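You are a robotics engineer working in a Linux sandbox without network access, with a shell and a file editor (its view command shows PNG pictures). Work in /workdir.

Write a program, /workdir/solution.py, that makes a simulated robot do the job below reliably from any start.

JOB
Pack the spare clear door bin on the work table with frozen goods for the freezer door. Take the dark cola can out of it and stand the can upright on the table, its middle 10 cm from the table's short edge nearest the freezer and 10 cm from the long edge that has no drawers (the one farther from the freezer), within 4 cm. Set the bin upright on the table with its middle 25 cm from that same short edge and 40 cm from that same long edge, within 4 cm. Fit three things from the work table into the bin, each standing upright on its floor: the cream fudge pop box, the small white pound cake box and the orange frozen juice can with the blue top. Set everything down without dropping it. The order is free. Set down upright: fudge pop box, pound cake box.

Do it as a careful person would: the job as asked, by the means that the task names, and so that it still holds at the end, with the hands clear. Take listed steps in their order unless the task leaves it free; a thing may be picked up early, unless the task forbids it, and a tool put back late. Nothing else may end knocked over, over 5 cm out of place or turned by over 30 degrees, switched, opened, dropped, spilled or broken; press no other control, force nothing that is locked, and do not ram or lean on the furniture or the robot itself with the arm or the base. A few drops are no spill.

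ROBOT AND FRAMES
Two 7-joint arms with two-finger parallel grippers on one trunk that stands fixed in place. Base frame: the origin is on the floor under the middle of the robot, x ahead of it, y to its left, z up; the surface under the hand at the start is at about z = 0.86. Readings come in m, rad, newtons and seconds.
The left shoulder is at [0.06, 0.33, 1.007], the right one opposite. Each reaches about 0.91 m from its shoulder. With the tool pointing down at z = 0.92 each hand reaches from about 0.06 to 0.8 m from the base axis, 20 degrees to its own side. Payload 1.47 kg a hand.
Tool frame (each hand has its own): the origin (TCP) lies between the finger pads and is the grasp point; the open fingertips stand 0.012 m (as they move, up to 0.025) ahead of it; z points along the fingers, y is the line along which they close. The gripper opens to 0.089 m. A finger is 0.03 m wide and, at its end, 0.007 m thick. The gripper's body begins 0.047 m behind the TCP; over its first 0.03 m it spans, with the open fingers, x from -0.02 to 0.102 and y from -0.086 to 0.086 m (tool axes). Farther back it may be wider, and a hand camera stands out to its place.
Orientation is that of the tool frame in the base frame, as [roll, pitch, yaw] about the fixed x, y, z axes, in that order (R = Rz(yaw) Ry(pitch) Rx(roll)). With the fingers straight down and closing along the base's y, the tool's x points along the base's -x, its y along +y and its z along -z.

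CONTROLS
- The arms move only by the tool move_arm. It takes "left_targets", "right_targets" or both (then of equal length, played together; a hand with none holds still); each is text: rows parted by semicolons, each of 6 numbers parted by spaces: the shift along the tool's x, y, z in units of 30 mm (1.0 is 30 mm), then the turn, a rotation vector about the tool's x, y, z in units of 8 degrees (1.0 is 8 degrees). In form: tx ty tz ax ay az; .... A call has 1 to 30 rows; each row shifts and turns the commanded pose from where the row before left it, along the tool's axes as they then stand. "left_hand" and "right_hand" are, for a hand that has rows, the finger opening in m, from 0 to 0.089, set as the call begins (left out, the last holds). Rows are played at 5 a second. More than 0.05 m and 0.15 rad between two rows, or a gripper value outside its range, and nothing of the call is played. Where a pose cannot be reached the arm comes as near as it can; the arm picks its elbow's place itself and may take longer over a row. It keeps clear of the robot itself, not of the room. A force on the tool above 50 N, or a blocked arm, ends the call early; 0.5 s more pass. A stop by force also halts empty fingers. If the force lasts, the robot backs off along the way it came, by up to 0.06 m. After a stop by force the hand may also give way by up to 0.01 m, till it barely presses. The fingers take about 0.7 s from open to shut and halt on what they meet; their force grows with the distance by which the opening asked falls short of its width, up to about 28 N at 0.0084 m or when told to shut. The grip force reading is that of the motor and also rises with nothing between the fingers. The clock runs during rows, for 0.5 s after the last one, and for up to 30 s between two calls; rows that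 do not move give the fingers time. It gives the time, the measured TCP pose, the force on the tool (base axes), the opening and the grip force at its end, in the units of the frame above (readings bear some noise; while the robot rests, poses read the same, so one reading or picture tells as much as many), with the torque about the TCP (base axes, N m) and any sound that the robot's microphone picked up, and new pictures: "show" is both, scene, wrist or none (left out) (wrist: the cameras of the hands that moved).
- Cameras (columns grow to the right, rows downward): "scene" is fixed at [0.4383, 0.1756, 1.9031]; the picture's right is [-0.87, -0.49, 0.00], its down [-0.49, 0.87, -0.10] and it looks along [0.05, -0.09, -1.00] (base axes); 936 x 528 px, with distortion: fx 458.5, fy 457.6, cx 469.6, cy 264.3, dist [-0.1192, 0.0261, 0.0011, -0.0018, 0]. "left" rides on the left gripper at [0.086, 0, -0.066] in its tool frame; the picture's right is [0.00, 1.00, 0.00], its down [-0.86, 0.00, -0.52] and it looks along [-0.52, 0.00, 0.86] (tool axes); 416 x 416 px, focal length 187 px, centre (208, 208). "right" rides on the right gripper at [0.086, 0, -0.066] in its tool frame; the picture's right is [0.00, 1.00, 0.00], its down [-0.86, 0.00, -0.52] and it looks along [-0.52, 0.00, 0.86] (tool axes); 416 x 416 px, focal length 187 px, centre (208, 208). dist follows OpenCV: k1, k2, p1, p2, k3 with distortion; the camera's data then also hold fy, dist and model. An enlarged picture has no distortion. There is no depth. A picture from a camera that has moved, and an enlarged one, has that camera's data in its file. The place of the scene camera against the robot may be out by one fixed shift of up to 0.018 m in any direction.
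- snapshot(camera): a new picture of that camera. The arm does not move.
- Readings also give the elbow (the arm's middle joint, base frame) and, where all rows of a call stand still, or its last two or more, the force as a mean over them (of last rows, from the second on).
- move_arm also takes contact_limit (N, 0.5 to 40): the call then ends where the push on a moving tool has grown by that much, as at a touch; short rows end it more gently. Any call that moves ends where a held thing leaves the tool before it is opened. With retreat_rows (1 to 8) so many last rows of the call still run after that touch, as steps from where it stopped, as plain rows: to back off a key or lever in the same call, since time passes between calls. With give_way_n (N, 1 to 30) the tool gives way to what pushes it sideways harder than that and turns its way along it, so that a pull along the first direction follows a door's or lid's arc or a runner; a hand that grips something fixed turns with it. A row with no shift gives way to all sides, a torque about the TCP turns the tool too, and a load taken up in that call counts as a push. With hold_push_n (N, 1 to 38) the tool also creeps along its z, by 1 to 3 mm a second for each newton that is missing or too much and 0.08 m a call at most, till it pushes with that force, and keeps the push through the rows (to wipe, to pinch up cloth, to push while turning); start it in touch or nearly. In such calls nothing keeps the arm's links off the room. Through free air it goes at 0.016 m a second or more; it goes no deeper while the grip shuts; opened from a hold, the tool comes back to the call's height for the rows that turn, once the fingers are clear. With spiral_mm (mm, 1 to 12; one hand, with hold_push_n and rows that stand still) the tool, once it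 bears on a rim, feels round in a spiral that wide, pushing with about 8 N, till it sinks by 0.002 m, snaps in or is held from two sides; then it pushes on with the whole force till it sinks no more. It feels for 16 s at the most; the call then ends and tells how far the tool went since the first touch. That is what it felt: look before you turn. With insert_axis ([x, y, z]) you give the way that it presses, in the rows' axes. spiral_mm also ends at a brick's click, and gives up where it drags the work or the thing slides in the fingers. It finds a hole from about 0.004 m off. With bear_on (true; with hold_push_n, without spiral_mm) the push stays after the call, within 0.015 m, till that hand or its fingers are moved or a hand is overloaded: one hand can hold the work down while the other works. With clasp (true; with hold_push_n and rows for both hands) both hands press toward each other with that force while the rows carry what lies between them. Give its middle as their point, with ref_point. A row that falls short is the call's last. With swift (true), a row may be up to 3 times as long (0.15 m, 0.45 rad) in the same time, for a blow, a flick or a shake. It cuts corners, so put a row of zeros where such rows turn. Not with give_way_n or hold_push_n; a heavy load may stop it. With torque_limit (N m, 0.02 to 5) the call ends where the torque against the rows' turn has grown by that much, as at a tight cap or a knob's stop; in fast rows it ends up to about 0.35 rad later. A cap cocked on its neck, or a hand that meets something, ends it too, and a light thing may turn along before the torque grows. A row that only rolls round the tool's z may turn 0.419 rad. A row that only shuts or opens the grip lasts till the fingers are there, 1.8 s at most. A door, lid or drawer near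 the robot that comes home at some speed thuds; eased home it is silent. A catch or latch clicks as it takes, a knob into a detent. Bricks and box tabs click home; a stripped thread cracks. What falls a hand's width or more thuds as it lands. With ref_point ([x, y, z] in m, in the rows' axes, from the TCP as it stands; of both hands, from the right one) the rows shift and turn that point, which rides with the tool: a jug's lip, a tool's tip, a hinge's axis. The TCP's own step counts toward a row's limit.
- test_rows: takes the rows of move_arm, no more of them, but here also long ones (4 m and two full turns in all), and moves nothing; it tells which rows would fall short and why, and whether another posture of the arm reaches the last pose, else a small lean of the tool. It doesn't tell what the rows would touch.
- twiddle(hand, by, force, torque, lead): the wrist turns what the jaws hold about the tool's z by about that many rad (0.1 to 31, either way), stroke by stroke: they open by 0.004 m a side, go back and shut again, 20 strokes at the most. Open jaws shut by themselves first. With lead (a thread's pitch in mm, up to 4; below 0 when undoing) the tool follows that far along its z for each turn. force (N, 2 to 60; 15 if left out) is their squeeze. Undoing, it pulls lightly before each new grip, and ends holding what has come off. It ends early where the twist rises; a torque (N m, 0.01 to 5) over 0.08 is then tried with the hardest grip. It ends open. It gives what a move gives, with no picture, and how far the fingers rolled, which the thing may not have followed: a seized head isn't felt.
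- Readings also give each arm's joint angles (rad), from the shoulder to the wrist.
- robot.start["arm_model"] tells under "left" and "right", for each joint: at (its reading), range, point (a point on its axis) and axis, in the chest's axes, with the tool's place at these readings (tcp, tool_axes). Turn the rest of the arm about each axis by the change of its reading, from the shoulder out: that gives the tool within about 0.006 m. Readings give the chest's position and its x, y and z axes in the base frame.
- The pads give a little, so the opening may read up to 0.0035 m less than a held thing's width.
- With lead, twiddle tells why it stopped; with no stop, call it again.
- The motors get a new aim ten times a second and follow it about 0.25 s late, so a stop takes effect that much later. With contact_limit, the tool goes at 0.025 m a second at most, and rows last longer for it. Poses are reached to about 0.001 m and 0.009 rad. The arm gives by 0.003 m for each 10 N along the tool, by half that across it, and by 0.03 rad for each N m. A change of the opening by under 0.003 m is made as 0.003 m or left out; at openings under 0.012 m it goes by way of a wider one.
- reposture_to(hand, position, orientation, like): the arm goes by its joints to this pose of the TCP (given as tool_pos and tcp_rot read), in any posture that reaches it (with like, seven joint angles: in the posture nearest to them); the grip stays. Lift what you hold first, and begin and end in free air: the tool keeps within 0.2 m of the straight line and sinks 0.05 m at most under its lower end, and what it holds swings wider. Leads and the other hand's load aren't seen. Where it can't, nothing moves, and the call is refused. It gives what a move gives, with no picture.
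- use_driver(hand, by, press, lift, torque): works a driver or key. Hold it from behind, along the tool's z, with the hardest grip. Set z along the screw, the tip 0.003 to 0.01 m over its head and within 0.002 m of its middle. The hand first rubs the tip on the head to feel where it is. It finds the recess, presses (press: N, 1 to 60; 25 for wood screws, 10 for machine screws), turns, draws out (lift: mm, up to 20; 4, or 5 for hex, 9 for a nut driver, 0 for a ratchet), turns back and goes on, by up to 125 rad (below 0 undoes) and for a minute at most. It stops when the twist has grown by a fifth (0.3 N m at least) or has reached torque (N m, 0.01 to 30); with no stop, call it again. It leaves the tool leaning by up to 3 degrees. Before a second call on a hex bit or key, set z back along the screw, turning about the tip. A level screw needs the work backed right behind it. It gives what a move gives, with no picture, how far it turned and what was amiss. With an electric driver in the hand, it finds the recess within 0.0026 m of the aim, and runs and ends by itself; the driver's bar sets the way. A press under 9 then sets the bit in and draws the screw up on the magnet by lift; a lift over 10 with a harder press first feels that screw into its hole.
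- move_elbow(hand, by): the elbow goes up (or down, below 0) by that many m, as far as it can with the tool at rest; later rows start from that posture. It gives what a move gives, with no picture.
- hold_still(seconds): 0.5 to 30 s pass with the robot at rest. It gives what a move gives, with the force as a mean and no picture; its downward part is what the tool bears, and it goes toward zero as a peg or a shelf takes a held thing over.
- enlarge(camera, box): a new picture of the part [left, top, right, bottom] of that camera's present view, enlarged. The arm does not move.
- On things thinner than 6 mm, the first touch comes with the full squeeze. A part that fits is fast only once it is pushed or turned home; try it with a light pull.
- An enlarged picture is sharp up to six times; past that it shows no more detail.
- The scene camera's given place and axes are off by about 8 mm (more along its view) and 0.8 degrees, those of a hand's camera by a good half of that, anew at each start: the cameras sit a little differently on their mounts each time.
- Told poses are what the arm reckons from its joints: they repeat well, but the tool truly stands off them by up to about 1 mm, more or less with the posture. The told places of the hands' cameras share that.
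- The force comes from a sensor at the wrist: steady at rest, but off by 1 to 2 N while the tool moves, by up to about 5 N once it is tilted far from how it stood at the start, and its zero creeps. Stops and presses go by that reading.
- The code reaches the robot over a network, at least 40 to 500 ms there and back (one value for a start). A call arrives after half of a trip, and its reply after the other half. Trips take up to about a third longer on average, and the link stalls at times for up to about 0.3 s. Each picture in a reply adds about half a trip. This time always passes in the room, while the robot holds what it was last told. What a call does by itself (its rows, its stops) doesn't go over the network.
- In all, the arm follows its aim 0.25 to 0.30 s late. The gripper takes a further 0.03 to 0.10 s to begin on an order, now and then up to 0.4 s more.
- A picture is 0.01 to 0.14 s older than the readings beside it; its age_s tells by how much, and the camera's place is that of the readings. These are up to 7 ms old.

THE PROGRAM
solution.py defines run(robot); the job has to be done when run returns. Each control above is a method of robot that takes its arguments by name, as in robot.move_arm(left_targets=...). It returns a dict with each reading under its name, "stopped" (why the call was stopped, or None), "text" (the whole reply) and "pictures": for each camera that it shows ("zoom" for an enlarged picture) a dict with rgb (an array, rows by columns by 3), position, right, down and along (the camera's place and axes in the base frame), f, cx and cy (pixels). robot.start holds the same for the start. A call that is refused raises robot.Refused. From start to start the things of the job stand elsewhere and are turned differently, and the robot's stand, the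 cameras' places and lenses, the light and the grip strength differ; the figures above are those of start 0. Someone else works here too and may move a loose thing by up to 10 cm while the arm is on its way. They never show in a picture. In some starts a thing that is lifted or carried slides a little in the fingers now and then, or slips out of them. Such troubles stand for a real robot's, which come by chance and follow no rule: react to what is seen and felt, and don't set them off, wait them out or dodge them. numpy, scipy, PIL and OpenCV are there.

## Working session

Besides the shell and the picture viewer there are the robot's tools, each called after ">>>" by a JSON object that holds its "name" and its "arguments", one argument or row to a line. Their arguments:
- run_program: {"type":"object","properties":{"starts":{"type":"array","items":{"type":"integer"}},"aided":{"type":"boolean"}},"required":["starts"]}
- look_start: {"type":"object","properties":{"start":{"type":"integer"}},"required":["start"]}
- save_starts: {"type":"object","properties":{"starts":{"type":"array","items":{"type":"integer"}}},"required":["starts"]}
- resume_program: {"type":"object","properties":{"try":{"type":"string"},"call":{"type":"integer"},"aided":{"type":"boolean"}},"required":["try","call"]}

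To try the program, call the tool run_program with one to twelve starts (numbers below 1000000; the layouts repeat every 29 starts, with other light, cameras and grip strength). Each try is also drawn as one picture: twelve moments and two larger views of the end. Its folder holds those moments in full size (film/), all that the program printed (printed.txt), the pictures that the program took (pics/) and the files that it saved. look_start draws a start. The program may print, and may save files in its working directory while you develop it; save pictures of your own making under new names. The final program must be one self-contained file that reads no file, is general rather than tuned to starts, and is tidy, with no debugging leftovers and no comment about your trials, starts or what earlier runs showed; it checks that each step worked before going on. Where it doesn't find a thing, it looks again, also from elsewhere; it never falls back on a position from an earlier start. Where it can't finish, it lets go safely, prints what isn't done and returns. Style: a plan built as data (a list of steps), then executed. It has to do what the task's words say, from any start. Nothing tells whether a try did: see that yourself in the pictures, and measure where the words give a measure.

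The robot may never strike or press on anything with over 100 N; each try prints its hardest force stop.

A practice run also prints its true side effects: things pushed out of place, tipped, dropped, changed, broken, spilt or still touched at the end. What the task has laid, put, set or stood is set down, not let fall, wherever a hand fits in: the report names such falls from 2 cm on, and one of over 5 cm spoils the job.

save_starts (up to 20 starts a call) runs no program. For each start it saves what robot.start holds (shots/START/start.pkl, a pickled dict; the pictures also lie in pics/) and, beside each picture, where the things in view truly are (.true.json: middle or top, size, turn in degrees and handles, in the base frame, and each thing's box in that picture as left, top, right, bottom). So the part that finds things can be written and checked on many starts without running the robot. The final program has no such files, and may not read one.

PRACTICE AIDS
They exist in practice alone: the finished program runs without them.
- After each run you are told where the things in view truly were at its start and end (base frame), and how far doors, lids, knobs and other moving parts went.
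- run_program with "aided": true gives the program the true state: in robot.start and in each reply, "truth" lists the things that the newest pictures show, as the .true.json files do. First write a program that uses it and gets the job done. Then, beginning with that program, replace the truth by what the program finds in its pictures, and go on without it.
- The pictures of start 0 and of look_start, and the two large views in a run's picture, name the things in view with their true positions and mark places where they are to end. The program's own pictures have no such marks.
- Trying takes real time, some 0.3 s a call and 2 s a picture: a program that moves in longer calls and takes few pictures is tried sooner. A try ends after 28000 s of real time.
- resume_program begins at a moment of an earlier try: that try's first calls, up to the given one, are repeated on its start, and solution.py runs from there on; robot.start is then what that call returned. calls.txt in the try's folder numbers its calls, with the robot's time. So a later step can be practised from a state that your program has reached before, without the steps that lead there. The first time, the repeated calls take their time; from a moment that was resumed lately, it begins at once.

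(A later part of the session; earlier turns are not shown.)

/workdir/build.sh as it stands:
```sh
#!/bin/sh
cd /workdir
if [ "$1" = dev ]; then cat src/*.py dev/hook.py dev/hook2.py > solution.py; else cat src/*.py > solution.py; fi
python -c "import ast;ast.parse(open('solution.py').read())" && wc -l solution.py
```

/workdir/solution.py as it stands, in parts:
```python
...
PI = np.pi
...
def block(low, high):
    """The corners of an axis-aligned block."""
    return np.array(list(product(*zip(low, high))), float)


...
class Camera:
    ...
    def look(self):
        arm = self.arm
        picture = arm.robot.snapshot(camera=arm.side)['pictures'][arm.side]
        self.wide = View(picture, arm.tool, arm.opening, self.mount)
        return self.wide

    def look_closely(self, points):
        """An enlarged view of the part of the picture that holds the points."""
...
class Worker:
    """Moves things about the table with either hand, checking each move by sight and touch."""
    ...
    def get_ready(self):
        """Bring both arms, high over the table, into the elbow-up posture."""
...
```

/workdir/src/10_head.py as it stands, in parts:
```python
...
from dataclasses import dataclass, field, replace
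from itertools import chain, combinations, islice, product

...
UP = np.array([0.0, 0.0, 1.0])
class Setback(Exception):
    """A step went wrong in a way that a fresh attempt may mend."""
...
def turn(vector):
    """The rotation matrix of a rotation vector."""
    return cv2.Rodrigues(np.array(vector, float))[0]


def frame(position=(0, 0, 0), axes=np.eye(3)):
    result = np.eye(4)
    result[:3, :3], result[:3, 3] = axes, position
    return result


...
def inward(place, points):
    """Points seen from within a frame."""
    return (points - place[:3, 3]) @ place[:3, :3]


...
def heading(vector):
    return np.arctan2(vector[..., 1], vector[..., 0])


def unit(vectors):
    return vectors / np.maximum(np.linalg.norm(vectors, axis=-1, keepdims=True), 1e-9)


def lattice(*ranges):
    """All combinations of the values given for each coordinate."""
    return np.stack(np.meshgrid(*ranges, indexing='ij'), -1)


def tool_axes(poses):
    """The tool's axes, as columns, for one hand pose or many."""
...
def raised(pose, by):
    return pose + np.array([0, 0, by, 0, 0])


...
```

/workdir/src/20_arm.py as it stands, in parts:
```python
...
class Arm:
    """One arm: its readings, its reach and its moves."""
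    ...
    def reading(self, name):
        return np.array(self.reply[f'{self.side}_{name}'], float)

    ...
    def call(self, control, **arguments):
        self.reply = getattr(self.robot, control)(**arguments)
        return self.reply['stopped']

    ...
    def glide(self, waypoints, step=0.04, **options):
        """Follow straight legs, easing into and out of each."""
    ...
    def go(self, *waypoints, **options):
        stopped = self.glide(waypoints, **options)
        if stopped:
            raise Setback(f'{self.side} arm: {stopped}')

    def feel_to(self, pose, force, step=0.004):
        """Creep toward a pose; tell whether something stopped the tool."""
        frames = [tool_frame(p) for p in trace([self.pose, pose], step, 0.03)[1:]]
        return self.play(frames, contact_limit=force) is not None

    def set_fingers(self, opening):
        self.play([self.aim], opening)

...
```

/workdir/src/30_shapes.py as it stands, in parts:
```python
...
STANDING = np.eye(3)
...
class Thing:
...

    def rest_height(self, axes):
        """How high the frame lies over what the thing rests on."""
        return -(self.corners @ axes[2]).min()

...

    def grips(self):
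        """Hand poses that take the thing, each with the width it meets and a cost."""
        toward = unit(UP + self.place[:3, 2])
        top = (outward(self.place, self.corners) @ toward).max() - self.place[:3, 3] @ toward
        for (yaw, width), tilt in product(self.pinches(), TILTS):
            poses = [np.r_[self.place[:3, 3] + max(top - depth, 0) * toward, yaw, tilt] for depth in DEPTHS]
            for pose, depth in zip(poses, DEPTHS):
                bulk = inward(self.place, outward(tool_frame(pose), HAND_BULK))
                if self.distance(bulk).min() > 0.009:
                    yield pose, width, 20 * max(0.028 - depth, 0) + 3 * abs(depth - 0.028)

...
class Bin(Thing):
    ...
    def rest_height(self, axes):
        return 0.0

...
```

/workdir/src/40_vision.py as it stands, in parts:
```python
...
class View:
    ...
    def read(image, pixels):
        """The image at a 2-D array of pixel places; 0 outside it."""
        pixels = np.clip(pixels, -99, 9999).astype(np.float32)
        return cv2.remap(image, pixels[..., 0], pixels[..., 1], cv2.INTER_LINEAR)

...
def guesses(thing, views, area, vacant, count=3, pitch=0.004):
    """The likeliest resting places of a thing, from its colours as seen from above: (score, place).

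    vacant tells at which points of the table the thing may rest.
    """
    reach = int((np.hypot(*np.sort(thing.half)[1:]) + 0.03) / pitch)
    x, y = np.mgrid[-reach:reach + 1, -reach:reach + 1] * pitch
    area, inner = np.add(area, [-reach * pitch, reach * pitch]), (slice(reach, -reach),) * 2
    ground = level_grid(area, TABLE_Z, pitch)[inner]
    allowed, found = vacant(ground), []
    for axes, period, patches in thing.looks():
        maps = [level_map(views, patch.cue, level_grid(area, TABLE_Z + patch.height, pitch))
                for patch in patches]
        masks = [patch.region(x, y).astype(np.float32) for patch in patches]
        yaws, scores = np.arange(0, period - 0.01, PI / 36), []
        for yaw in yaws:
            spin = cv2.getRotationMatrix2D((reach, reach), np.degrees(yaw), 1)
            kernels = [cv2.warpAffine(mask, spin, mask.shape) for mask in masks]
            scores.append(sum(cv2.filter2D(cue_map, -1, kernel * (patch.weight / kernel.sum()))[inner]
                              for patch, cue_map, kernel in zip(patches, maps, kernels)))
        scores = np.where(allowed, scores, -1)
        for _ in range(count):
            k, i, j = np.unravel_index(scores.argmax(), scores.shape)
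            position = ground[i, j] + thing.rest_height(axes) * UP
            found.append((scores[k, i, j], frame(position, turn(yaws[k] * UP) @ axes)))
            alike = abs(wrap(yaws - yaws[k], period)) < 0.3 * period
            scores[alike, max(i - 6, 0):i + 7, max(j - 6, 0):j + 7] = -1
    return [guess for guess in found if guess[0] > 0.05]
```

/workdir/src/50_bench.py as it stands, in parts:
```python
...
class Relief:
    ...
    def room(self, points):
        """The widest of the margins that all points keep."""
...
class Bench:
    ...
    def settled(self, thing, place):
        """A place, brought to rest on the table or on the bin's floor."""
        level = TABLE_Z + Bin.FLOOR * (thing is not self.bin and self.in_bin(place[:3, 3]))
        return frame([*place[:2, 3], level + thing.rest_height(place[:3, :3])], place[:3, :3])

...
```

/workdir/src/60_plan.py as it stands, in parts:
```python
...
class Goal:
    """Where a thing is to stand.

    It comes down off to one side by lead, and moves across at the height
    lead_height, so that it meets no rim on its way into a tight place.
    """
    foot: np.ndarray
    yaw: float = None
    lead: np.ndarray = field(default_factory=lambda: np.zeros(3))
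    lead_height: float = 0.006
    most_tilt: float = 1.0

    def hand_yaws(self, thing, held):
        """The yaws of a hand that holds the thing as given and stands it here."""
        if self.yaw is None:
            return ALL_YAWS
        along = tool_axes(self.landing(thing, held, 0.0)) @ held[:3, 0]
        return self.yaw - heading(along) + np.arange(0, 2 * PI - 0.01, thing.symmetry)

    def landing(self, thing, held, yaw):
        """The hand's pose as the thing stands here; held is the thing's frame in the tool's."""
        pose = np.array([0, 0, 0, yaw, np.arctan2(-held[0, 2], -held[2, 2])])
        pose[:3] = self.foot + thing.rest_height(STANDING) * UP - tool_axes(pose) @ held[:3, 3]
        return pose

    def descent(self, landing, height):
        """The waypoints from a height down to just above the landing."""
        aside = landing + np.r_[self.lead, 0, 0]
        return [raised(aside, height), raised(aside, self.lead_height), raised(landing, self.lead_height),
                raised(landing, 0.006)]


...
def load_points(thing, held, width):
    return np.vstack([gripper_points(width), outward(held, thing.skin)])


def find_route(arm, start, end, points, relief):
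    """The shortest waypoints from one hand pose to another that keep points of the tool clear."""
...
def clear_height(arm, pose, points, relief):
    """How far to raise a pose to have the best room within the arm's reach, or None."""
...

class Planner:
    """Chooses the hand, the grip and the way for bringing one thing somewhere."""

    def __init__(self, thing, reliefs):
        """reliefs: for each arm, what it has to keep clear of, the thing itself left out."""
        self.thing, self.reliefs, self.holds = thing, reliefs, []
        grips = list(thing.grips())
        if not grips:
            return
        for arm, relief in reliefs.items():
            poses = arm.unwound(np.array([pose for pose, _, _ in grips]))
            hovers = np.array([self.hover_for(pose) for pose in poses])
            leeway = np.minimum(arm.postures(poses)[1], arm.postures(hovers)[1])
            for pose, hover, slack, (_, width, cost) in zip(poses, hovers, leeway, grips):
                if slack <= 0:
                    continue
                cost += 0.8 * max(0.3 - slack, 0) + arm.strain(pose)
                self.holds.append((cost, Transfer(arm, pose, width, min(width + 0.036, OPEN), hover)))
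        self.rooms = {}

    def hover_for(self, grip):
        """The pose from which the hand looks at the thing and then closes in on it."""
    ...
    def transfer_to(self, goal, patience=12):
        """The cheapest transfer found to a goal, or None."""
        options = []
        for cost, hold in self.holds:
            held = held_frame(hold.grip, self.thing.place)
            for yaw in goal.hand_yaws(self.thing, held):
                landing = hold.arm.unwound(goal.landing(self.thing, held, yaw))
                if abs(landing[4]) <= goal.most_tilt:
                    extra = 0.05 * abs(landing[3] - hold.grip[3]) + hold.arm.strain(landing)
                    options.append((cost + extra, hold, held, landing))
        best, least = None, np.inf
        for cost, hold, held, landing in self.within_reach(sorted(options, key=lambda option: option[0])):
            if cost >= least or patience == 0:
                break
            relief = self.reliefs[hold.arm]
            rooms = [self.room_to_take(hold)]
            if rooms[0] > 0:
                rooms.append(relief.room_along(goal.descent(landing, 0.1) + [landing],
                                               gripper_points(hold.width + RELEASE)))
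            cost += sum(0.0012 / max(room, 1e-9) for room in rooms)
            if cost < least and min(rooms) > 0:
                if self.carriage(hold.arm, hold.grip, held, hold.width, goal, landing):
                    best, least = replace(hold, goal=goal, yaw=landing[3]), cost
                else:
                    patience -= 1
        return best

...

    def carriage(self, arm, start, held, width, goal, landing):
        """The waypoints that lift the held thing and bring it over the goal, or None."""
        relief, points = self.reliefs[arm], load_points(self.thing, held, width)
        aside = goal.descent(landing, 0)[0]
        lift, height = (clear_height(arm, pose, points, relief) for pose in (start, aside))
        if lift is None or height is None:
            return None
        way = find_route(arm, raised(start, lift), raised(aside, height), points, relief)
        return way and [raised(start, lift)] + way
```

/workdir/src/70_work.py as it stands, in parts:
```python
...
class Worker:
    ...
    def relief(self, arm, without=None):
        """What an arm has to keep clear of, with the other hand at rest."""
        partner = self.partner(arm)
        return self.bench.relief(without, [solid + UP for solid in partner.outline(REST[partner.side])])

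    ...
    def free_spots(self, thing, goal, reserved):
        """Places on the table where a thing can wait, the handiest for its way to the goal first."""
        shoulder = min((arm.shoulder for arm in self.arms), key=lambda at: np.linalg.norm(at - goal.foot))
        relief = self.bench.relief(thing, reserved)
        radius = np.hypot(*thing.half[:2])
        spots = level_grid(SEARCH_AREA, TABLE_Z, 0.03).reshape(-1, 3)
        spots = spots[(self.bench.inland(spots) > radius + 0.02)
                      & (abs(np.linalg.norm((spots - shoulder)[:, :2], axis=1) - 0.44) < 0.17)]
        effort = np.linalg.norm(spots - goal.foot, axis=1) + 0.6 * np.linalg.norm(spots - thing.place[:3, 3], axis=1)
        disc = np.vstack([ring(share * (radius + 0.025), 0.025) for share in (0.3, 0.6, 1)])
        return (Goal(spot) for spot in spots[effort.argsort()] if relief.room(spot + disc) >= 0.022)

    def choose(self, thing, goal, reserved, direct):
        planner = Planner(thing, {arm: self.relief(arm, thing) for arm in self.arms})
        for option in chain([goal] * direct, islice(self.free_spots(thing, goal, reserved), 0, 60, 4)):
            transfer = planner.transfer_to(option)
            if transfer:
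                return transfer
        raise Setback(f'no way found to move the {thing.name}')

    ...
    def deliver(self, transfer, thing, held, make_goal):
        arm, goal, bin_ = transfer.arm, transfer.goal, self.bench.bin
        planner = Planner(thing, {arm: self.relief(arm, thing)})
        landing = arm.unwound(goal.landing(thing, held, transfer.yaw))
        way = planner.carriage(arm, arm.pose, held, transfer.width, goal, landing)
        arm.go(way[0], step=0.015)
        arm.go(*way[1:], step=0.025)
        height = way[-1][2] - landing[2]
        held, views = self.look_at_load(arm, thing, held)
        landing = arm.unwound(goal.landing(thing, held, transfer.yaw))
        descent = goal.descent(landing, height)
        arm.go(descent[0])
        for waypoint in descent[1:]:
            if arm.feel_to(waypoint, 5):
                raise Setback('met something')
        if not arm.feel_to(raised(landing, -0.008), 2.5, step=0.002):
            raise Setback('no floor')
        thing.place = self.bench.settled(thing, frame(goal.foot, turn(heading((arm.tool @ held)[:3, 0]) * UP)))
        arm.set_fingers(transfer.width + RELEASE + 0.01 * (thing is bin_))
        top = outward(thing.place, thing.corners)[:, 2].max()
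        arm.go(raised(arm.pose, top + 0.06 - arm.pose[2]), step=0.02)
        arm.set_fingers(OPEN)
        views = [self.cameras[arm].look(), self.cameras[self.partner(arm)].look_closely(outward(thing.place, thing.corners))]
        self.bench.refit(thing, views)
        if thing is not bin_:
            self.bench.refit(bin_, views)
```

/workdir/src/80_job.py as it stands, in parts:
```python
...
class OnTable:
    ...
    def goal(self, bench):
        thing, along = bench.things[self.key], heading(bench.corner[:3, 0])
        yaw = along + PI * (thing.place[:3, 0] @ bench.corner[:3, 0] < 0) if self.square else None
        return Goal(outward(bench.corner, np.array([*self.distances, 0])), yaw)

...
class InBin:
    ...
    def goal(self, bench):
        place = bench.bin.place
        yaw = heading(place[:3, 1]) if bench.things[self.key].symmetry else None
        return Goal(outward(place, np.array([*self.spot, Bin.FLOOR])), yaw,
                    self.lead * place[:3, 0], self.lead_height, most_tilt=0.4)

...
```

```bash
cd /workdir && python - <<'E'
s=open('src/60_plan.py').read()
s=s.replace('''    It comes down off to one side by lead, and moves across at the height
    lead_height, so that it meets no rim on its way into a tight place.
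''','''    It comes down off to one side by lead, and moves across at the height
    lead_height, so that it meets no rim on its way into a tight place.
    up is the direction in the thing's frame that is to point up.
''').replace('''    most_tilt: float = 1.0
''','''    most_tilt: float = 1.0
    up: np.ndarray = field(default_factory=UP.copy)
''').replace('''        pose = np.array([0, 0, 0, yaw, np.arctan2(-held[0, 2], -held[2, 2])])
        pose[:3] = self.foot + thing.rest_height(STANDING) * UP - tool_axes(pose) @ held[:3, 3]
''','''        up = held[:3, :3] @ self.up
        pose = np.array([0, 0, 0, yaw, np.arctan2(-up[0], -up[2])])
        pose[:3] = self.foot + thing.rest_height(self.up) * UP - tool_axes(pose) @ held[:3, 3]
''')
s=s.replace('''    def __init__(self, thing, reliefs):
        """reliefs: for each arm, what it has to keep clear of, the thing itself left out."""
        self.thing, self.reliefs, self.holds = thing, reliefs, []
        grips = list(thing.grips())
''','''    def __init__(self, thing, reliefs, up):
        """reliefs: for each arm, what it has to keep clear of, the thing itself left out."""
        self.thing, self.reliefs, self.holds, self.rooms = thing, reliefs, [], {}
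        grips = list(thing.grips(up))
''').replace("        self.rooms = {}\n\n","\n")
a=s.index("    def carriage(self")
s=s[:a].rstrip()+'\n'
s=s.replace("if self.carriage(hold.arm, hold.grip, held, hold.width, goal, landing):","""points = load_points(self.thing, held, hold.width)
                if find_carriage(hold.arm, hold.grip, goal.descent(landing, 0)[0], points, relief):""")
s=s.replace('''class Planner:''','''def find_carriage(arm, start, end, points, relief):
    """The waypoints that lift a load at one pose and bring it over another, or None."""
    lift, height = (clear_height(arm, pose, points, relief) for pose in (start, end))
    if lift is None or height is None:
        return None
    way = find_route(arm, raised(start, lift), raised(end, height), points, relief)
    return way and [raised(start, lift)] + way


class Planner:''')
open('src/60_plan.py','w').write(s)
s=open('src/30_shapes.py').read()
s=s.replace('''    def rest_height(self, axes):
        """How high the frame lies over what the thing rests on."""
        return -(self.corners @ axes[2]).min()''','''    def rest_height(self, up):
        """How high the frame lies over what the thing rests on, with that direction in it up."""
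        return -(self.corners @ up).min()''').replace("def rest_height(self, axes):","def rest_height(self, up):")
s=s.replace('''    def grips(self):
        """Hand poses that take the thing, each with the width it meets and a cost."""
        toward = unit(UP + self.place[:3, 2])''','''    def grips(self, up):
        """Hand poses from which the thing can be turned that way up, each with the width met and a cost."""
        toward = unit(UP + self.place[:3, :3] @ up)''').replace("    def grips(self):","    def grips(self, up):")
open('src/30_shapes.py','w').write(s)
s=open('src/40_vision.py').read()
s=s.replace("thing.rest_height(axes)","thing.rest_height(axes[2])")
open('src/40_vision.py','w').write(s)
s=open('src/50_bench.py').read()
s=s.replace("thing.rest_height(place[:3, :3])","thing.rest_height(place[2, :3])")
open('src/50_bench.py','w').write(s)
s=open('src/70_work.py').read()
s=s.replace("return (Goal(spot) for spot in spots[effort.argsort()] if relief.room(spot + disc) >= 0.022)","""free = (spot for spot in spots[effort.argsort()] if relief.room(spot + disc) >= 0.022)
        return list(islice(free, 0, 60, 4))""")
a=s.index("        planner = Planner(thing, {arm: self.relief(arm, thing) for"); b=s.index("        raise Setback(f'no way found")
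s=s[:a]+'''        reliefs = {arm: self.relief(arm, thing) for arm in self.arms}
        spots = self.free_spots(thing, goal, reserved)
        for up in [UP] if thing.upright else [UP, thing.place[2, :3]]:
            planner = Planner(thing, reliefs, up)
            for option in [goal] * (direct and up is UP) + [Goal(spot, up=up) for spot in spots]:
                transfer = planner.transfer_to(option)
                if transfer:
                    return transfer
'''+s[b:]
s=s.replace("""        planner = Planner(thing, {arm: self.relief(arm, thing)})
""","").replace("way = planner.carriage(arm, arm.pose, held, transfer.width, goal, landing)","way = find_carriage(arm, arm.pose, goal.descent(landing, 0)[0], load_points(thing, held, transfer.width), self.relief(arm, thing))")
s=s.replace("thing.place = self.bench.settled(thing, frame(goal.foot, turn(heading((arm.tool @ held)[:3, 0]) * UP)))","thing.place = self.bench.settled(thing, levelled(arm.tool @ held, goal.up))")
open('src/70_work.py','w').write(s)
s=open('src/10_head.py').read()
s=s.replace('''def lattice(''','''def levelled(place, up):
    """A frame, turned the least so that a direction in it points straight up."""
    return frame(place[:3, 3], turn(np.cross(place[:3, :3] @ up, UP)) @ place[:3, :3])


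def lattice(''').replace("import chain, comb","import comb")
open('src/10_head.py','w').write(s)
E
python /tmp/p.py | cut -c1-130 | tail -n 42; ./build.sh dev
```

```text
runs/010_start10/survey.pkl
   cola right [0.56, 0.13, 0.95, 3.53, -0.2] 0.065 -> [0.3, -0.2, 0.95, 4.32, -0.2] 2.5
   bin left [0.49, 0.13, 0.94, 1.57, 0.0] 0.0025 -> [0.38, 0.1, 0.94, 1.57, -0.0] 0.1
   juice left [0.45, 0.35, 0.94, 3.14, 0.0] 0.064 -> [0.42, 0.16, 0.95, 3.14, -0.0] 1.1
   cake left [0.64, 0.46, 0.96, 2.26, 0.0] 0.075 -> [0.42, 0.05, 0.96, 3.14, -0.0] 0.3
   fudge left [0.28, -0.05, 0.96, 1.58, 0.0] 0.05 -> [0.48, 0.1, 0.96, 1.57, -0.0] 0.1
runs/010_start16/survey.pkl
   cola left [0.66, 0.1, 0.95, 3.14, 0.0] 0.065 -> [0.3, -0.2, 0.95, 4.32, -0.0] 3.1
   bin left [0.6, 0.1, 0.94, 1.56, 0.0] 0.0025 -> [0.38, 0.1, 0.94, 1.57, -0.0] 0.1
   juice left [0.51, 0.33, 0.94, 3.53, 0.0] 0.064 -> [0.42, 0.16, 0.95, 3.14, -0.0] 1.1
   cake left [0.71, 0.42, 0.96, 2.0, 0.0] 0.075 -> [0.42, 0.05, 0.96, 3.14, -0.0] 0.2
   fudge right [0.76, -0.16, 0.98, 4.1, -0.35] 0.05 -> [0.48, 0.11, 0.99, 4.71, -0.35] 0.1
runs/010_start2/survey.pkl
   cola right [0.61, 0.06, 0.95, 3.14, -0.2] 0.065 -> [0.35, -0.2, 0.95, 3.14, -0.2] 1.0
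   bin left [0.54, 0.06, 0.94, 1.57, 0.0] 0.0025 -> [0.44, 0.1, 0.94, 1.57, -0.0] 0.1
   juice left [0.41, 0.46, 0.94, 3.14, 0.0] 0.064 -> [0.47, 0.16, 0.95, 3.14, -0.0] 1.1
   cake left [0.74, 0.22, 0.96, 2.84, -0.2] 0.075 -> [0.47, 0.05, 0.96, 3.14, -0.2] 0.2
   fudge right [0.5, -0.27, 0.98, 3.16, -0.35] 0.05 -> [0.53, 0.11, 0.99, 4.71, -0.35] 0.2
runs/010_start26/survey.pkl
   cola left [0.71, 0.1, 0.95, 2.75, -0.2] 0.065 -> [0.35, -0.2, 0.95, 2.36, -0.2] 0.8
   bin left [0.64, 0.1, 0.94, 1.57, 0.0] 0.0025 -> [0.44, 0.1, 0.94, 1.57, -0.0] 0.1
   juice left [0.48, 0.32, 0.94, 3.14, 0.0] 0.064 -> [0.47, 0.16, 0.95, 3.14, -0.0] 1.2
   cake left [0.59, 0.32, 0.96, 3.05, 0.0] 0.075 -> [0.47, 0.05, 0.96, 3.14, -0.0] 0.2
   fudge right [0.6, -0.13, 0.98, 3.2, -0.35] 0.05 -> [0.53, 0.11, 0.99, 4.71, -0.35] 0.2
runs/010_start4/survey.pkl
   cola right [0.56, 0.03, 0.95, 3.14, 0.0] 0.065 -> [0.3, -0.2, 0.95, 3.14, -0.0] 1.0
   bin left [0.5, 0.03, 0.94, 1.57, 0.0] 0.0025 -> [0.39, 0.1, 0.94, 1.57, -0.0] 0.1
   juice left [0.55, 0.43, 0.94, 3.14, 0.0] 0.064 -> [0.42, 0.16, 0.95, 3.14, -0.0] 1.1
   cake left [0.7, 0.38, 0.91, 3.43, 0.0] 0.05 -> [0.62, 0.17, 0.91, 3.53, -0.0] 0.4
   cake left [0.62, 0.17, 0.91, 3.53, 0.0] 0.05 -> [0.62, 0.14, 0.91, 3.53, 0.0] 0.7
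   cake left [0.62, 0.14, 0.91, 3.53, 0.0] 0.05 -> [0.62, 0.11, 0.91, 3.53, 0.0] 0.8
   fudge right [0.61, -0.19, 0.96, 3.61, 0.0] 0.05 -> [0.48, 0.1, 0.96, 4.71, -0.0] 0.1
runs/010_start5/survey.pkl
   cola left [0.65, 0.15, 0.95, 2.75, 0.0] 0.065 -> [0.35, -0.15, 0.95, 2.75, -0.0] 0.9
   bin left [0.58, 0.15, 0.94, 1.57, 0.0] 0.0025 -> [0.44, 0.15, 0.94, 1.57, -0.0] 0.1
   juice left [0.72, 0.44, 0.94, 3.14, -0.2] 0.064 -> [0.47, 0.21, 0.95, 3.14, -0.2] 0.8
   cake left [0.87, 0.46, 0.96, 2.45, -0.95] 0.075 -> [0.65, 0.32, 0.96, 2.36, -0.95] 0.2
   cake left [0.65, 0.32, 0.96, 2.36, 0.0] 0.075 -> [0.47, 0.1, 0.96, 3.14, -0.0] 0.3
   fudge right [0.62, -0.14, 0.98, 2.41, -0.35] 0.05 -> [0.53, 0.15, 0.99, 4.71, -0.35] 0.2
runs/010_start6/survey.pkl
   cola right [0.56, 0.03, 0.95, 3.53, 0.0] 0.065 -> [0.3, -0.2, 0.95, 3.53, -0.0] 1.0
   bin left [0.49, 0.03, 0.94, 1.57, 0.0] 0.0025 -> [0.39, 0.1, 0.94, 1.57, -0.0] 0.1
1486 solution.pyTraceback (most recent call last):
  File "/tmp/p.py", line 14, in <module>
    t=time.time(); tr=w.choose(th,st.goal(b),[],True)
                      ~~~~~~~~^^^^^^^^^^^^^^^^^^^^^^^
  File "<string>", line 1289, in choose
Setback: no way found to move the frozen juice can
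```

>>> {"name": "run_program", "arguments": {
  "starts": [0],
  "aided": true
}}

```text
start 0: the program ran to its end; ended at 179 s after 91 calls; force stops 0; side effects: cake broken; picture: runs/012_start0/film.png
truly, at the start (base frame, m): drink can middle [0.56, 0.031, 0.921], turned 90.0 degrees; work table top [0.9, 0.1, 0.86], turned 90.0 degrees; door bin middle [0.562, 0.031, 0.908], turned 90.0 degrees; fudge pop box middle [0.531, -0.24, 0.922], turned -170.0 degrees; spare door bin top [0.56, 0.031, 0.863], turned 90.0 degrees; pound cake box middle [0.614, 0.316, 0.922], turned 134.0 degrees; frozen juice can middle [0.42, 0.473, 0.915], turned -178.0 degrees
truly, at the end (base frame, m): drink can middle [0.303, -0.2, 0.917], turned 90.0 degrees; work table top [0.9, 0.1, 0.86], turned 90.0 degrees; door bin middle [0.452, 0.101, 0.908], turned 90.0 degrees; fudge pop box middle [0.531, -0.24, 0.922], turned -170.0 degrees; spare door bin top [0.45, 0.101, 0.863], turned 90.0 degrees; pound cake box middle [0.613, 0.316, 0.922], turned 134.0 degrees; frozen juice can middle [0.419, 0.157, 0.919], turned -179.0 degrees; ice cube tray middle [0.92, 0.12, 0.876], turned -180.0 degrees
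truly, parts that move: cloth drawer slides from 0 (shut) to 360 (open) mm: -0 at the start, -0 to -0 on the way, -0 at the end
the fingers missed the pound cake box
```

```bash
cd /workdir && cut -c1-190 runs/012_start0/log.txt; tail -n 8 runs/012_start0/calls.txt | cut -c1-300
```

```text
 26  52.5 locate door bin True err [-1.2 -0.4  0.  -0.2] tilt 0/0 0.46/749 2.0s
 26  52.5 locate frozen juice can True err [ 0.8 -1.2  0.5  0. ] tilt 0/0 0.74/239 1.8s
 26  52.5 locate cola can True err [-0.6 -1.2 -0.5  0. ] tilt 0/0 0.76/423 1.5s
 26  52.5 locate fudge pop box True err [-0.1 -0.5  0.5 -0.3] tilt 0/0 0.81/333 0.52/319 0.51/348 0.29/356 1.9s
 26  52.5 locate pound cake box True err [-0.1 -0.9  0.5  0.3] tilt 0/0 0.85/278 0.51/67 0.34/57 0.31/58 1.8s
 26  52.5 PLAN cola can right grip [0.559, 0.03, 0.95, 3.142, 0.0] w 0.065 to [0.3, -0.201, 0.86] yaw 3.14 1.0s
 28  72.5 locate cola can True err [-0.7 -0.2 -0.5  0. ] tilt 0/0 0.82/50 0.82/50 0.23/31 0.09/25 0.3s
 35  88.0 load cola can slid [-1.3  0.1  0.5] err [-1.4  0.2  0.5  0. ] tilt 1/0 0.62/73 w 0.0660
 37  91.2    TRUTH drink can [0.302, -0.201, 0.943] 90.0 -> [0.302, -0.201, 0.924] 90.0 tilt 1
 40  94.8    TRUTH drink can [0.302, -0.201, 0.924] 90.0 -> [0.302, -0.2, 0.918] 90.0 tilt 1
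 40  94.8    STOP move_arm stopped in row 6 (right hand): the force on the tool changed by as much as was asked; the commanded pose now lies on the row's line, as far along as the tool got [
 40  94.8    touch [0.3 0.6 8.7] [ 0.1  0.  -3. ]
 45  98.7 refit cola can True err [-1.2 -0.9  0.5  0. ] tilt 0/0 0.77/103
 45  98.7 refit door bin False err [-1.2 -0.4  0.  -0.2] tilt 0/0 0.00/0
 45  98.7 PLAN door bin left grip [0.493, 0.031, 0.944, 1.568, 0.0] w 0.0025 to [0.45, 0.099, 0.86] yaw 1.57 0.1s
 48 108.6 locate door bin True err [-0.3 -1.9  0.   0.1] tilt 0/0 0.46/71 0.36/65 0.34/71 0.32/72 0.6s
 55 119.0 load door bin slid [0.3 0.4 0.4] err [-0.3 -1.1 -2.1  0.3] tilt 1/0 0.40/132 w 0.0037
 57 122.2    TRUTH door bin [0.452, 0.101, 0.933] 90.0 -> [0.452, 0.102, 0.913] 90.0 tilt 1
 60 125.8    TRUTH door bin [0.452, 0.102, 0.914] 90.0 -> [0.452, 0.101, 0.908] 90.0 tilt 0
 60 125.8    STOP move_arm stopped in row 6 (left hand): the force on the tool changed by as much as was asked; the commanded pose now lies on the row's line, as far along as the tool got []
 60 125.8    touch [-0.1  0.8  6. ] [ 0.  -0.2 -1.9]
 65 130.1 refit door bin True err [-0.7 -1.7  0.   0.4] tilt 0/0 0.49/169
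 65 130.1 PLAN frozen juice can left grip [0.421, 0.472, 0.943, 3.142, 0.0] w 0.064 to [0.418, 0.157, 0.863] yaw 3.14 1.1s
 67 135.1 locate frozen juice can True err [ 1.5 -0.2  0.5  0. ] tilt 0/0 0.86/45 0.86/45 0.31/35 0.18/38 0.3s
 74 148.3 load frozen juice can slid [-3.4  0.1  5.2] err [-0.4 -0.6 -0.5  0. ] tilt 1/0 0.76/69 w 0.0636
 79 160.7    TRUTH frozen juice can [0.42, 0.158, 0.925] -179.0 -> [0.419, 0.157, 0.919] -179.0 tilt 1
 79 160.7    STOP move_arm stopped in row 6 (left hand): the force on the tool changed by as much as was asked; the commanded pose now lies on the row's line, as far along as the tool got []
 79 160.7    touch [ 1.2 -0.3  8.4] [-0.1  0.1 -2.7]
 84 164.9 refit frozen juice can True err [ 0.6 -0.8 -0.5  0. ] tilt 0/0 0.83/94
 84 164.9 refit door bin True err [ 0.9 -0.9  0.   0.2] tilt 0/0 0.57/127
 84 164.9 PLAN pound cake box left grip [0.614, 0.315, 0.966, 3.915, 0.0] w 0.075 to [0.417, 0.046, 0.863] yaw 3.14 0.3s
 86 168.1 locate pound cake box True err [ 0.7 -0.2  0.5 -0.4] tilt 0/0 0.97/32 0.97/32 0.47/32 0.37/35 0.3s
 91 179.3 SETBACK in take the fingers missed the pound cake box
84 165.3 s enlarge
85 168.1 s move_arm
86 168.2 s snapshot
87 169.6 s move_arm
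88 173.7 s move_arm
89 175.5 s move_arm
90 178.1 s move_arm
91 179.3 s move_arm
```

View /workdir/runs/012_start0/film.png

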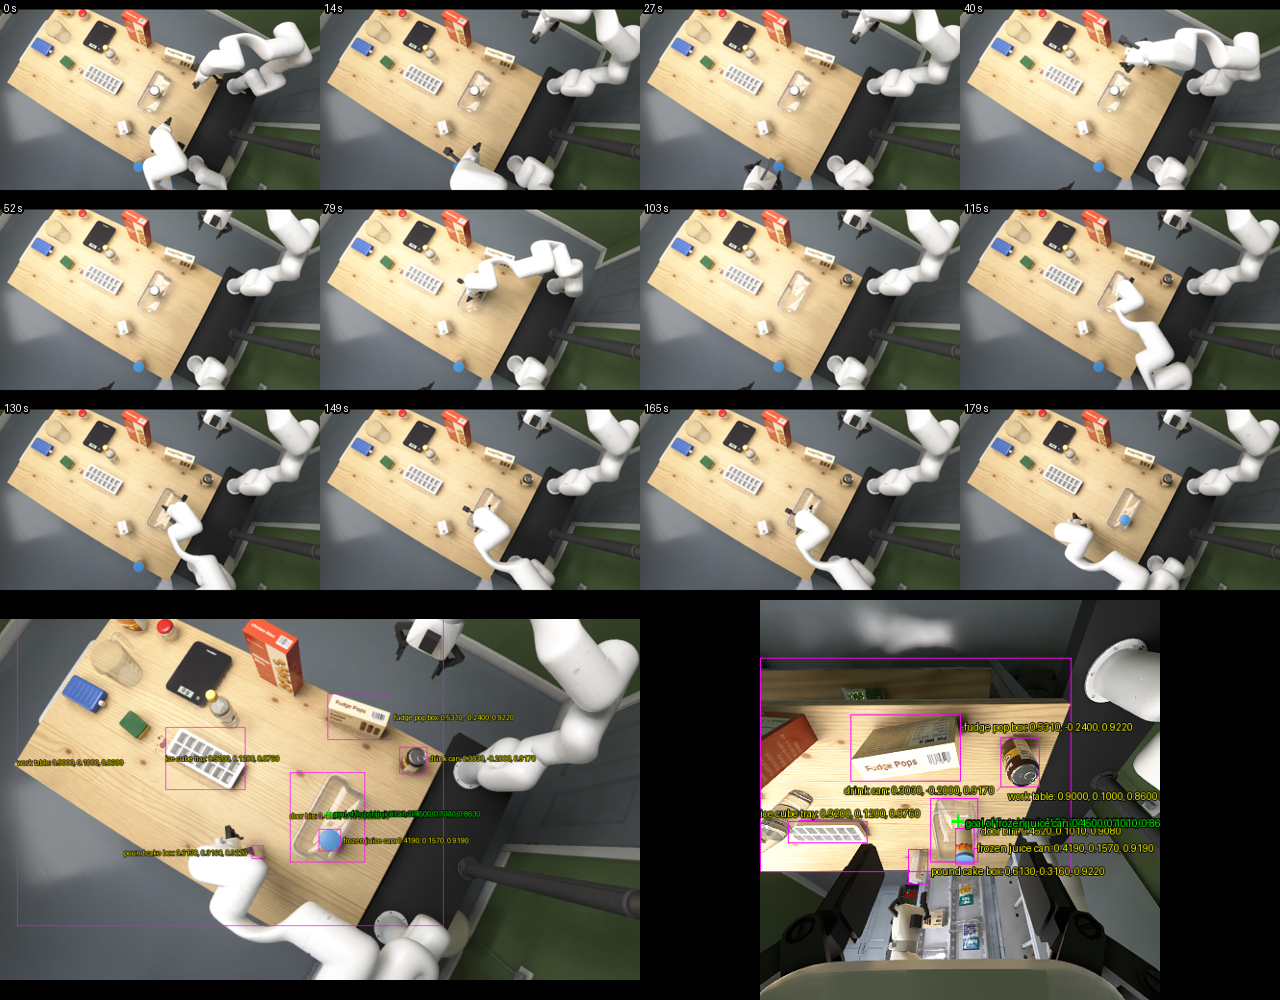

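```bash
cd /workdir && cat > dev/e6.py <<'E'
def run(robot):
    a=Arm(robot,'left')
    for o in (0.081,0.078,0.075,0.072,0.069,0.066,0.063,0.060,0.05):
        a.set_fingers(o); w1,f1=a.opening,a.reading('grip_force')
        a.call('hold_still',seconds=1)
        print(o,w1,f1,a.opening,a.reading('grip_force'),[l for l in a.reply['text'].split('\n') if 'sound' in l.lower()])
    print(a.reply['text'][:1500]); print(a.reply.keys())
E
cat src/10_head.py src/20_arm.py dev/e6.py > solution.py
```

```text
(no output)
```

>>> {"name": "resume_program", "arguments": {
  "try": "012_start0",
  "call": 88
}}

```text
start 0: the program ran to its end; ended at 197 s after 18 calls; force stops 0; side effects: cake broken; cake is still touched; picture: runs/013_start0/film.png
truly, at the start (base frame, m): drink can middle [0.56, 0.031, 0.921], turned 90.0 degrees; work table top [0.9, 0.1, 0.86], turned 90.0 degrees; door bin middle [0.562, 0.031, 0.908], turned 90.0 degrees; fudge pop box middle [0.531, -0.24, 0.922], turned -170.0 degrees; spare door bin top [0.56, 0.031, 0.863], turned 90.0 degrees; pound cake box middle [0.614, 0.316, 0.922], turned 134.0 degrees; frozen juice can middle [0.42, 0.473, 0.915], turned -178.0 degrees
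truly, at the end (base frame, m): drink can middle [0.303, -0.2, 0.917], turned 90.0 degrees; work table top [0.9, 0.1, 0.86], turned 90.0 degrees; door bin middle [0.452, 0.101, 0.908], turned 90.0 degrees; fudge pop box middle [0.531, -0.24, 0.922], turned -170.0 degrees; spare door bin top [0.45, 0.101, 0.863], turned 90.0 degrees; pound cake box middle [0.614, 0.316, 0.922], turned 134.0 degrees; frozen juice can middle [0.419, 0.157, 0.919], turned -179.0 degrees; ice cube tray middle [0.92, 0.12, 0.876], turned -180.0 degrees
0.081 0.0809 0.0 0.0809 0.2 []
0.078 0.0775 0.0 0.0775 0.0 []
0.075 0.0748 0.8 0.0748 0.5 []
0.072 0.0721 0.5 0.0721 0.7 []
0.069 0.0687 1.9 0.0687 1.7 []
0.066 0.0666 2.8 0.0666 2.8 []
0.063 0.0643 4.3 0.0643 4.3 []
0.06 0.0615 6.6 0.0615 6.4 []
0.05 0.0537 10.5 0.053 10.2 []
t: 197.4
left_tool_pos: [0.6144, 0.3157, 0.9659]
left_tcp_rot: [-3.138, 0.002, 0.763]
left_ft_force: [-0.1, -0.1, 3.2]
left_mean force: [-0.25, 0.15, 3.36]
left_torque: [0.01, 0.03, 0.01]
left_gripper_width: 0.053
left_grip_force: 10.2
left_joint angles: [0.131, 0.29, -0.12, 1.679, 0.037, 1.178, 0.764]
left_elbow: [0.1933, 0.3192, 1.2729]
right_tool_pos: [0.4405, -0.3195, 1.2203]
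right_tcp_rot: [-3.14, 0.253, -1.571]
right_ft_force: [0.0, -0.5, -0.4]
right_mean force: [-0.04, -0.58, -0.38]
right_torque: [0.1, -0.01, 0.01]
right_gripper_width: 0.0887
right_grip_force: 0.1
right_joint angles: [-0.147, -0.201, 0.0, 1.534, 0.258, 1.836, 1.489]
right_elbow: [0.0529, -0.3291, 1.3051]
chest position: [-0.0002, 0.0001, 1.007]
chest axes: [[1.0, 0.0, 0.0001], [0.0, 1.0, 0.0], [-0.0001, 0.0, 1.0]]
dict_keys(['stopped', 'text', 't', 'left_tool_pos', 'left_tcp_rot', 'left_ft_force', 'left_mean force', 'left_torque', 'left_gripper_width', 'left_grip_force', 'left_joint angles', 'left_elbow', 'right_tool_pos', 'right_tcp_rot', 'right_ft_force', 'right_mean force', 'right_torque', 'right_gripper_width', 'right_grip_force', 'right_joint angles', 'right_elbow', 'chest position', 'chest axes', 'pictures'])
```

```bash
cd /workdir && cat > dev/e6.py <<'E'
def run(robot):
    np.set_printoptions(suppress=True,precision=2)
    a=Arm(robot,'left'); g=a.pose
    def st(tag):
        a.call('hold_still',seconds=1)
        r=robot.snapshot(camera='left'); t=[t for t in r['truth'] if 'cake' in t['name']][0]
        print(tag,a.opening,a.reading('grip_force'),a.reading('mean force'),inward(a.tool,np.array(t['centre']))*1000,t['tilt'],t['size'])
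    st('free')
    for o in (0.069,0.066,0.063,0.060):
        a.set_fingers(o); st('grip %s'%o)
        print(a.glide([raised(g,0.012)],step=0.01)); st('  up')
        if o<0.064:
            a.glide([raised(g,0.012)+[0,-.06,0,0.4,0],raised(g,0.012)],step=0.03); st('  moved')
        a.feel_to(raised(g,-0.003),1.5,step=0.002)
        a.set_fingers(0.085); a.go(g)
    a.go(raised(g,0.08))
E
cat src/10_head.py src/20_arm.py dev/e6.py > solution.py
```

```text
(no output)
```

>>> {"name": "resume_program", "arguments": {
  "try": "012_start0",
  "call": 88,
  "aided": true
}}

```text
start 0: the program ran to its end; ended at 226 s after 45 calls; force stops 0; side effects: none; picture: runs/014_start0/film.png
truly, at the start (base frame, m): drink can middle [0.56, 0.031, 0.921], turned 90.0 degrees; work table top [0.9, 0.1, 0.86], turned 90.0 degrees; door bin middle [0.562, 0.031, 0.908], turned 90.0 degrees; fudge pop box middle [0.531, -0.24, 0.922], turned -170.0 degrees; spare door bin top [0.56, 0.031, 0.863], turned 90.0 degrees; pound cake box middle [0.614, 0.316, 0.922], turned 134.0 degrees; frozen juice can middle [0.42, 0.473, 0.915], turned -178.0 degrees
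truly, at the end (base frame, m): drink can middle [0.303, -0.2, 0.917], turned 90.0 degrees; work table top [0.9, 0.1, 0.86], turned 90.0 degrees; door bin middle [0.452, 0.101, 0.908], turned 90.0 degrees; fudge pop box middle [0.531, -0.24, 0.922], turned -170.0 degrees; spare door bin top [0.45, 0.101, 0.863], turned 90.0 degrees; pound cake box middle [0.614, 0.316, 0.922], turned 134.0 degrees; frozen juice can middle [0.419, 0.157, 0.919], turned -179.0 degrees; ice cube tray middle [0.92, 0.12, 0.876], turned -180.0 degrees
free 0.0887 0.0 [-0.09  0.13  0.17] [-0.21 -0.21 42.2 ] 0 [0.075, 0.05, 0.125]
grip 0.069 0.0694 1.5 [0.23 0.33 1.92] [-0.13 -0.28 42.8 ] 0 [0.075, 0.05, 0.125]
stopped in row 3 (left hand): the held thing left the tool; the commanded pose is now the measured one
  up 0.0694 1.8 [-0.44  0.57 -1.37] [-0.04  0.09 52.  ] 0 [0.075, 0.05, 0.125]
grip 0.066 0.0673 2.5 [-1.02  0.87  2.68] [-0.58 -0.4  43.7 ] 0 [0.075, 0.05, 0.125]
None
  up 0.0673 2.0 [-0.16  0.01 -2.79] [-0.83 -0.71 52.8 ] 0 [0.075, 0.05, 0.125]
grip 0.063 0.0649 4.4 [-0.61  0.12  3.34] [-0.93 -0.26 44.4 ] 0 [0.075, 0.05, 0.125]
None
  up 0.0639 3.5 [-0.05 -0.06 -2.84] [-0.63 -0.25 44.1 ] 0 [0.075, 0.05, 0.125]
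  moved 0.0639 3.1 [-0.06 -0.2  -2.8 ] [-0.33 -0.41 44.1 ] 0 [0.075, 0.05, 0.125]
grip 0.06 0.0626 6.0 [-0.95  0.    4.19] [-1.6  -0.67 45.11] 0 [0.075, 0.05, 0.125]
None
  up 0.0619 5.1 [ 0.07 -0.14 -2.78] [-0.82 -0.57 44.5 ] 0 [0.075, 0.05, 0.125]
  moved 0.0619 4.7 [ 0.06 -0.08 -2.7 ] [-0.69 -0.61 45.3 ] 0 [0.075, 0.05, 0.125]
```

```bash
cd /workdir && cat > dev/e7.py <<'E'
import pickle
def run(robot):
    w=Worker(robot); w.get_ready(); a=w.arms[0]; cam=w.cameras[a]
    t=[t for t in robot.start['truth'] if 'cake' in t['name']][0]; print(t); c=np.array(t['centre'])
    ims=[]
    for p in ([.45,.30,1.1,PI+.3,-.9],[.62,.36,1.08,PI+.29,-.2],[.70,.39,1.03,PI+.29,-.1],[.62,.25,1.1,PI-.9,-.2]):
        a.go(np.array(p)); v=cam.look(); z=cam.look_closely(c+block([-.07]*3,[.07]*3)); ims.append(np.vstack([v.rgb,z.rgb])-10)
    cv2.imwrite('ends.png',np.hstack(ims)[...,::-1])
E
cat src/[1-7]*.py dev/e7.py > solution.py
```

```text
(no output)
```

>>> {"name": "run_program", "arguments": {
  "starts": [4],
  "aided": true
}}

```text
start 4: the program ran to its end; ended at 23 s after 18 calls; force stops 0; side effects: none; picture: runs/015_start4/film.png
truly, at the start (base frame, m): drink can middle [0.56, 0.034, 0.921], turned 90.0 degrees; work table top [0.9, 0.1, 0.86], turned 90.0 degrees; door bin middle [0.563, 0.034, 0.908], turned 90.0 degrees; fudge pop box middle [0.609, -0.192, 0.922], turned 27.0 degrees; spare door bin top [0.56, 0.034, 0.863], turned 90.0 degrees; pound cake box middle [0.697, 0.38, 0.897], turned 50.0 degrees; frozen juice can middle [0.547, 0.431, 0.915], turned 98.0 degrees
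truly, at the end (base frame, m): drink can middle [0.56, 0.034, 0.921], turned 90.0 degrees; work table top [0.9, 0.1, 0.86], turned 90.0 degrees; door bin middle [0.563, 0.034, 0.908], turned 90.0 degrees; fudge pop box middle [0.609, -0.192, 0.922], turned 27.0 degrees; spare door bin top [0.56, 0.034, 0.863], turned 90.0 degrees; pound cake box middle [0.697, 0.38, 0.897], turned 50.0 degrees; frozen juice can middle [0.547, 0.431, 0.915], turned 98.0 degrees; ice cube tray middle [0.92, 0.12, 0.876], turned 180.0 degrees; lid middle [0.92, -0.04, 1.07], turned 90.0 degrees; water bottle middle [0.92, -0.04, 0.966], turned 90.0 degrees
{'name': 'pound cake box', 'centre': [0.697, 0.38, 0.897], 'size': [0.075, 0.05, 0.125], 'yaw': 50.0, 'tilt': 90, 'foot_top_z': [0.86, 0.935]}
[ WARN:0@41.688] global loadsave.cpp:1063 imwrite_ Unsupported depth image for selected encoder is fallbacked to CV_8U.
```

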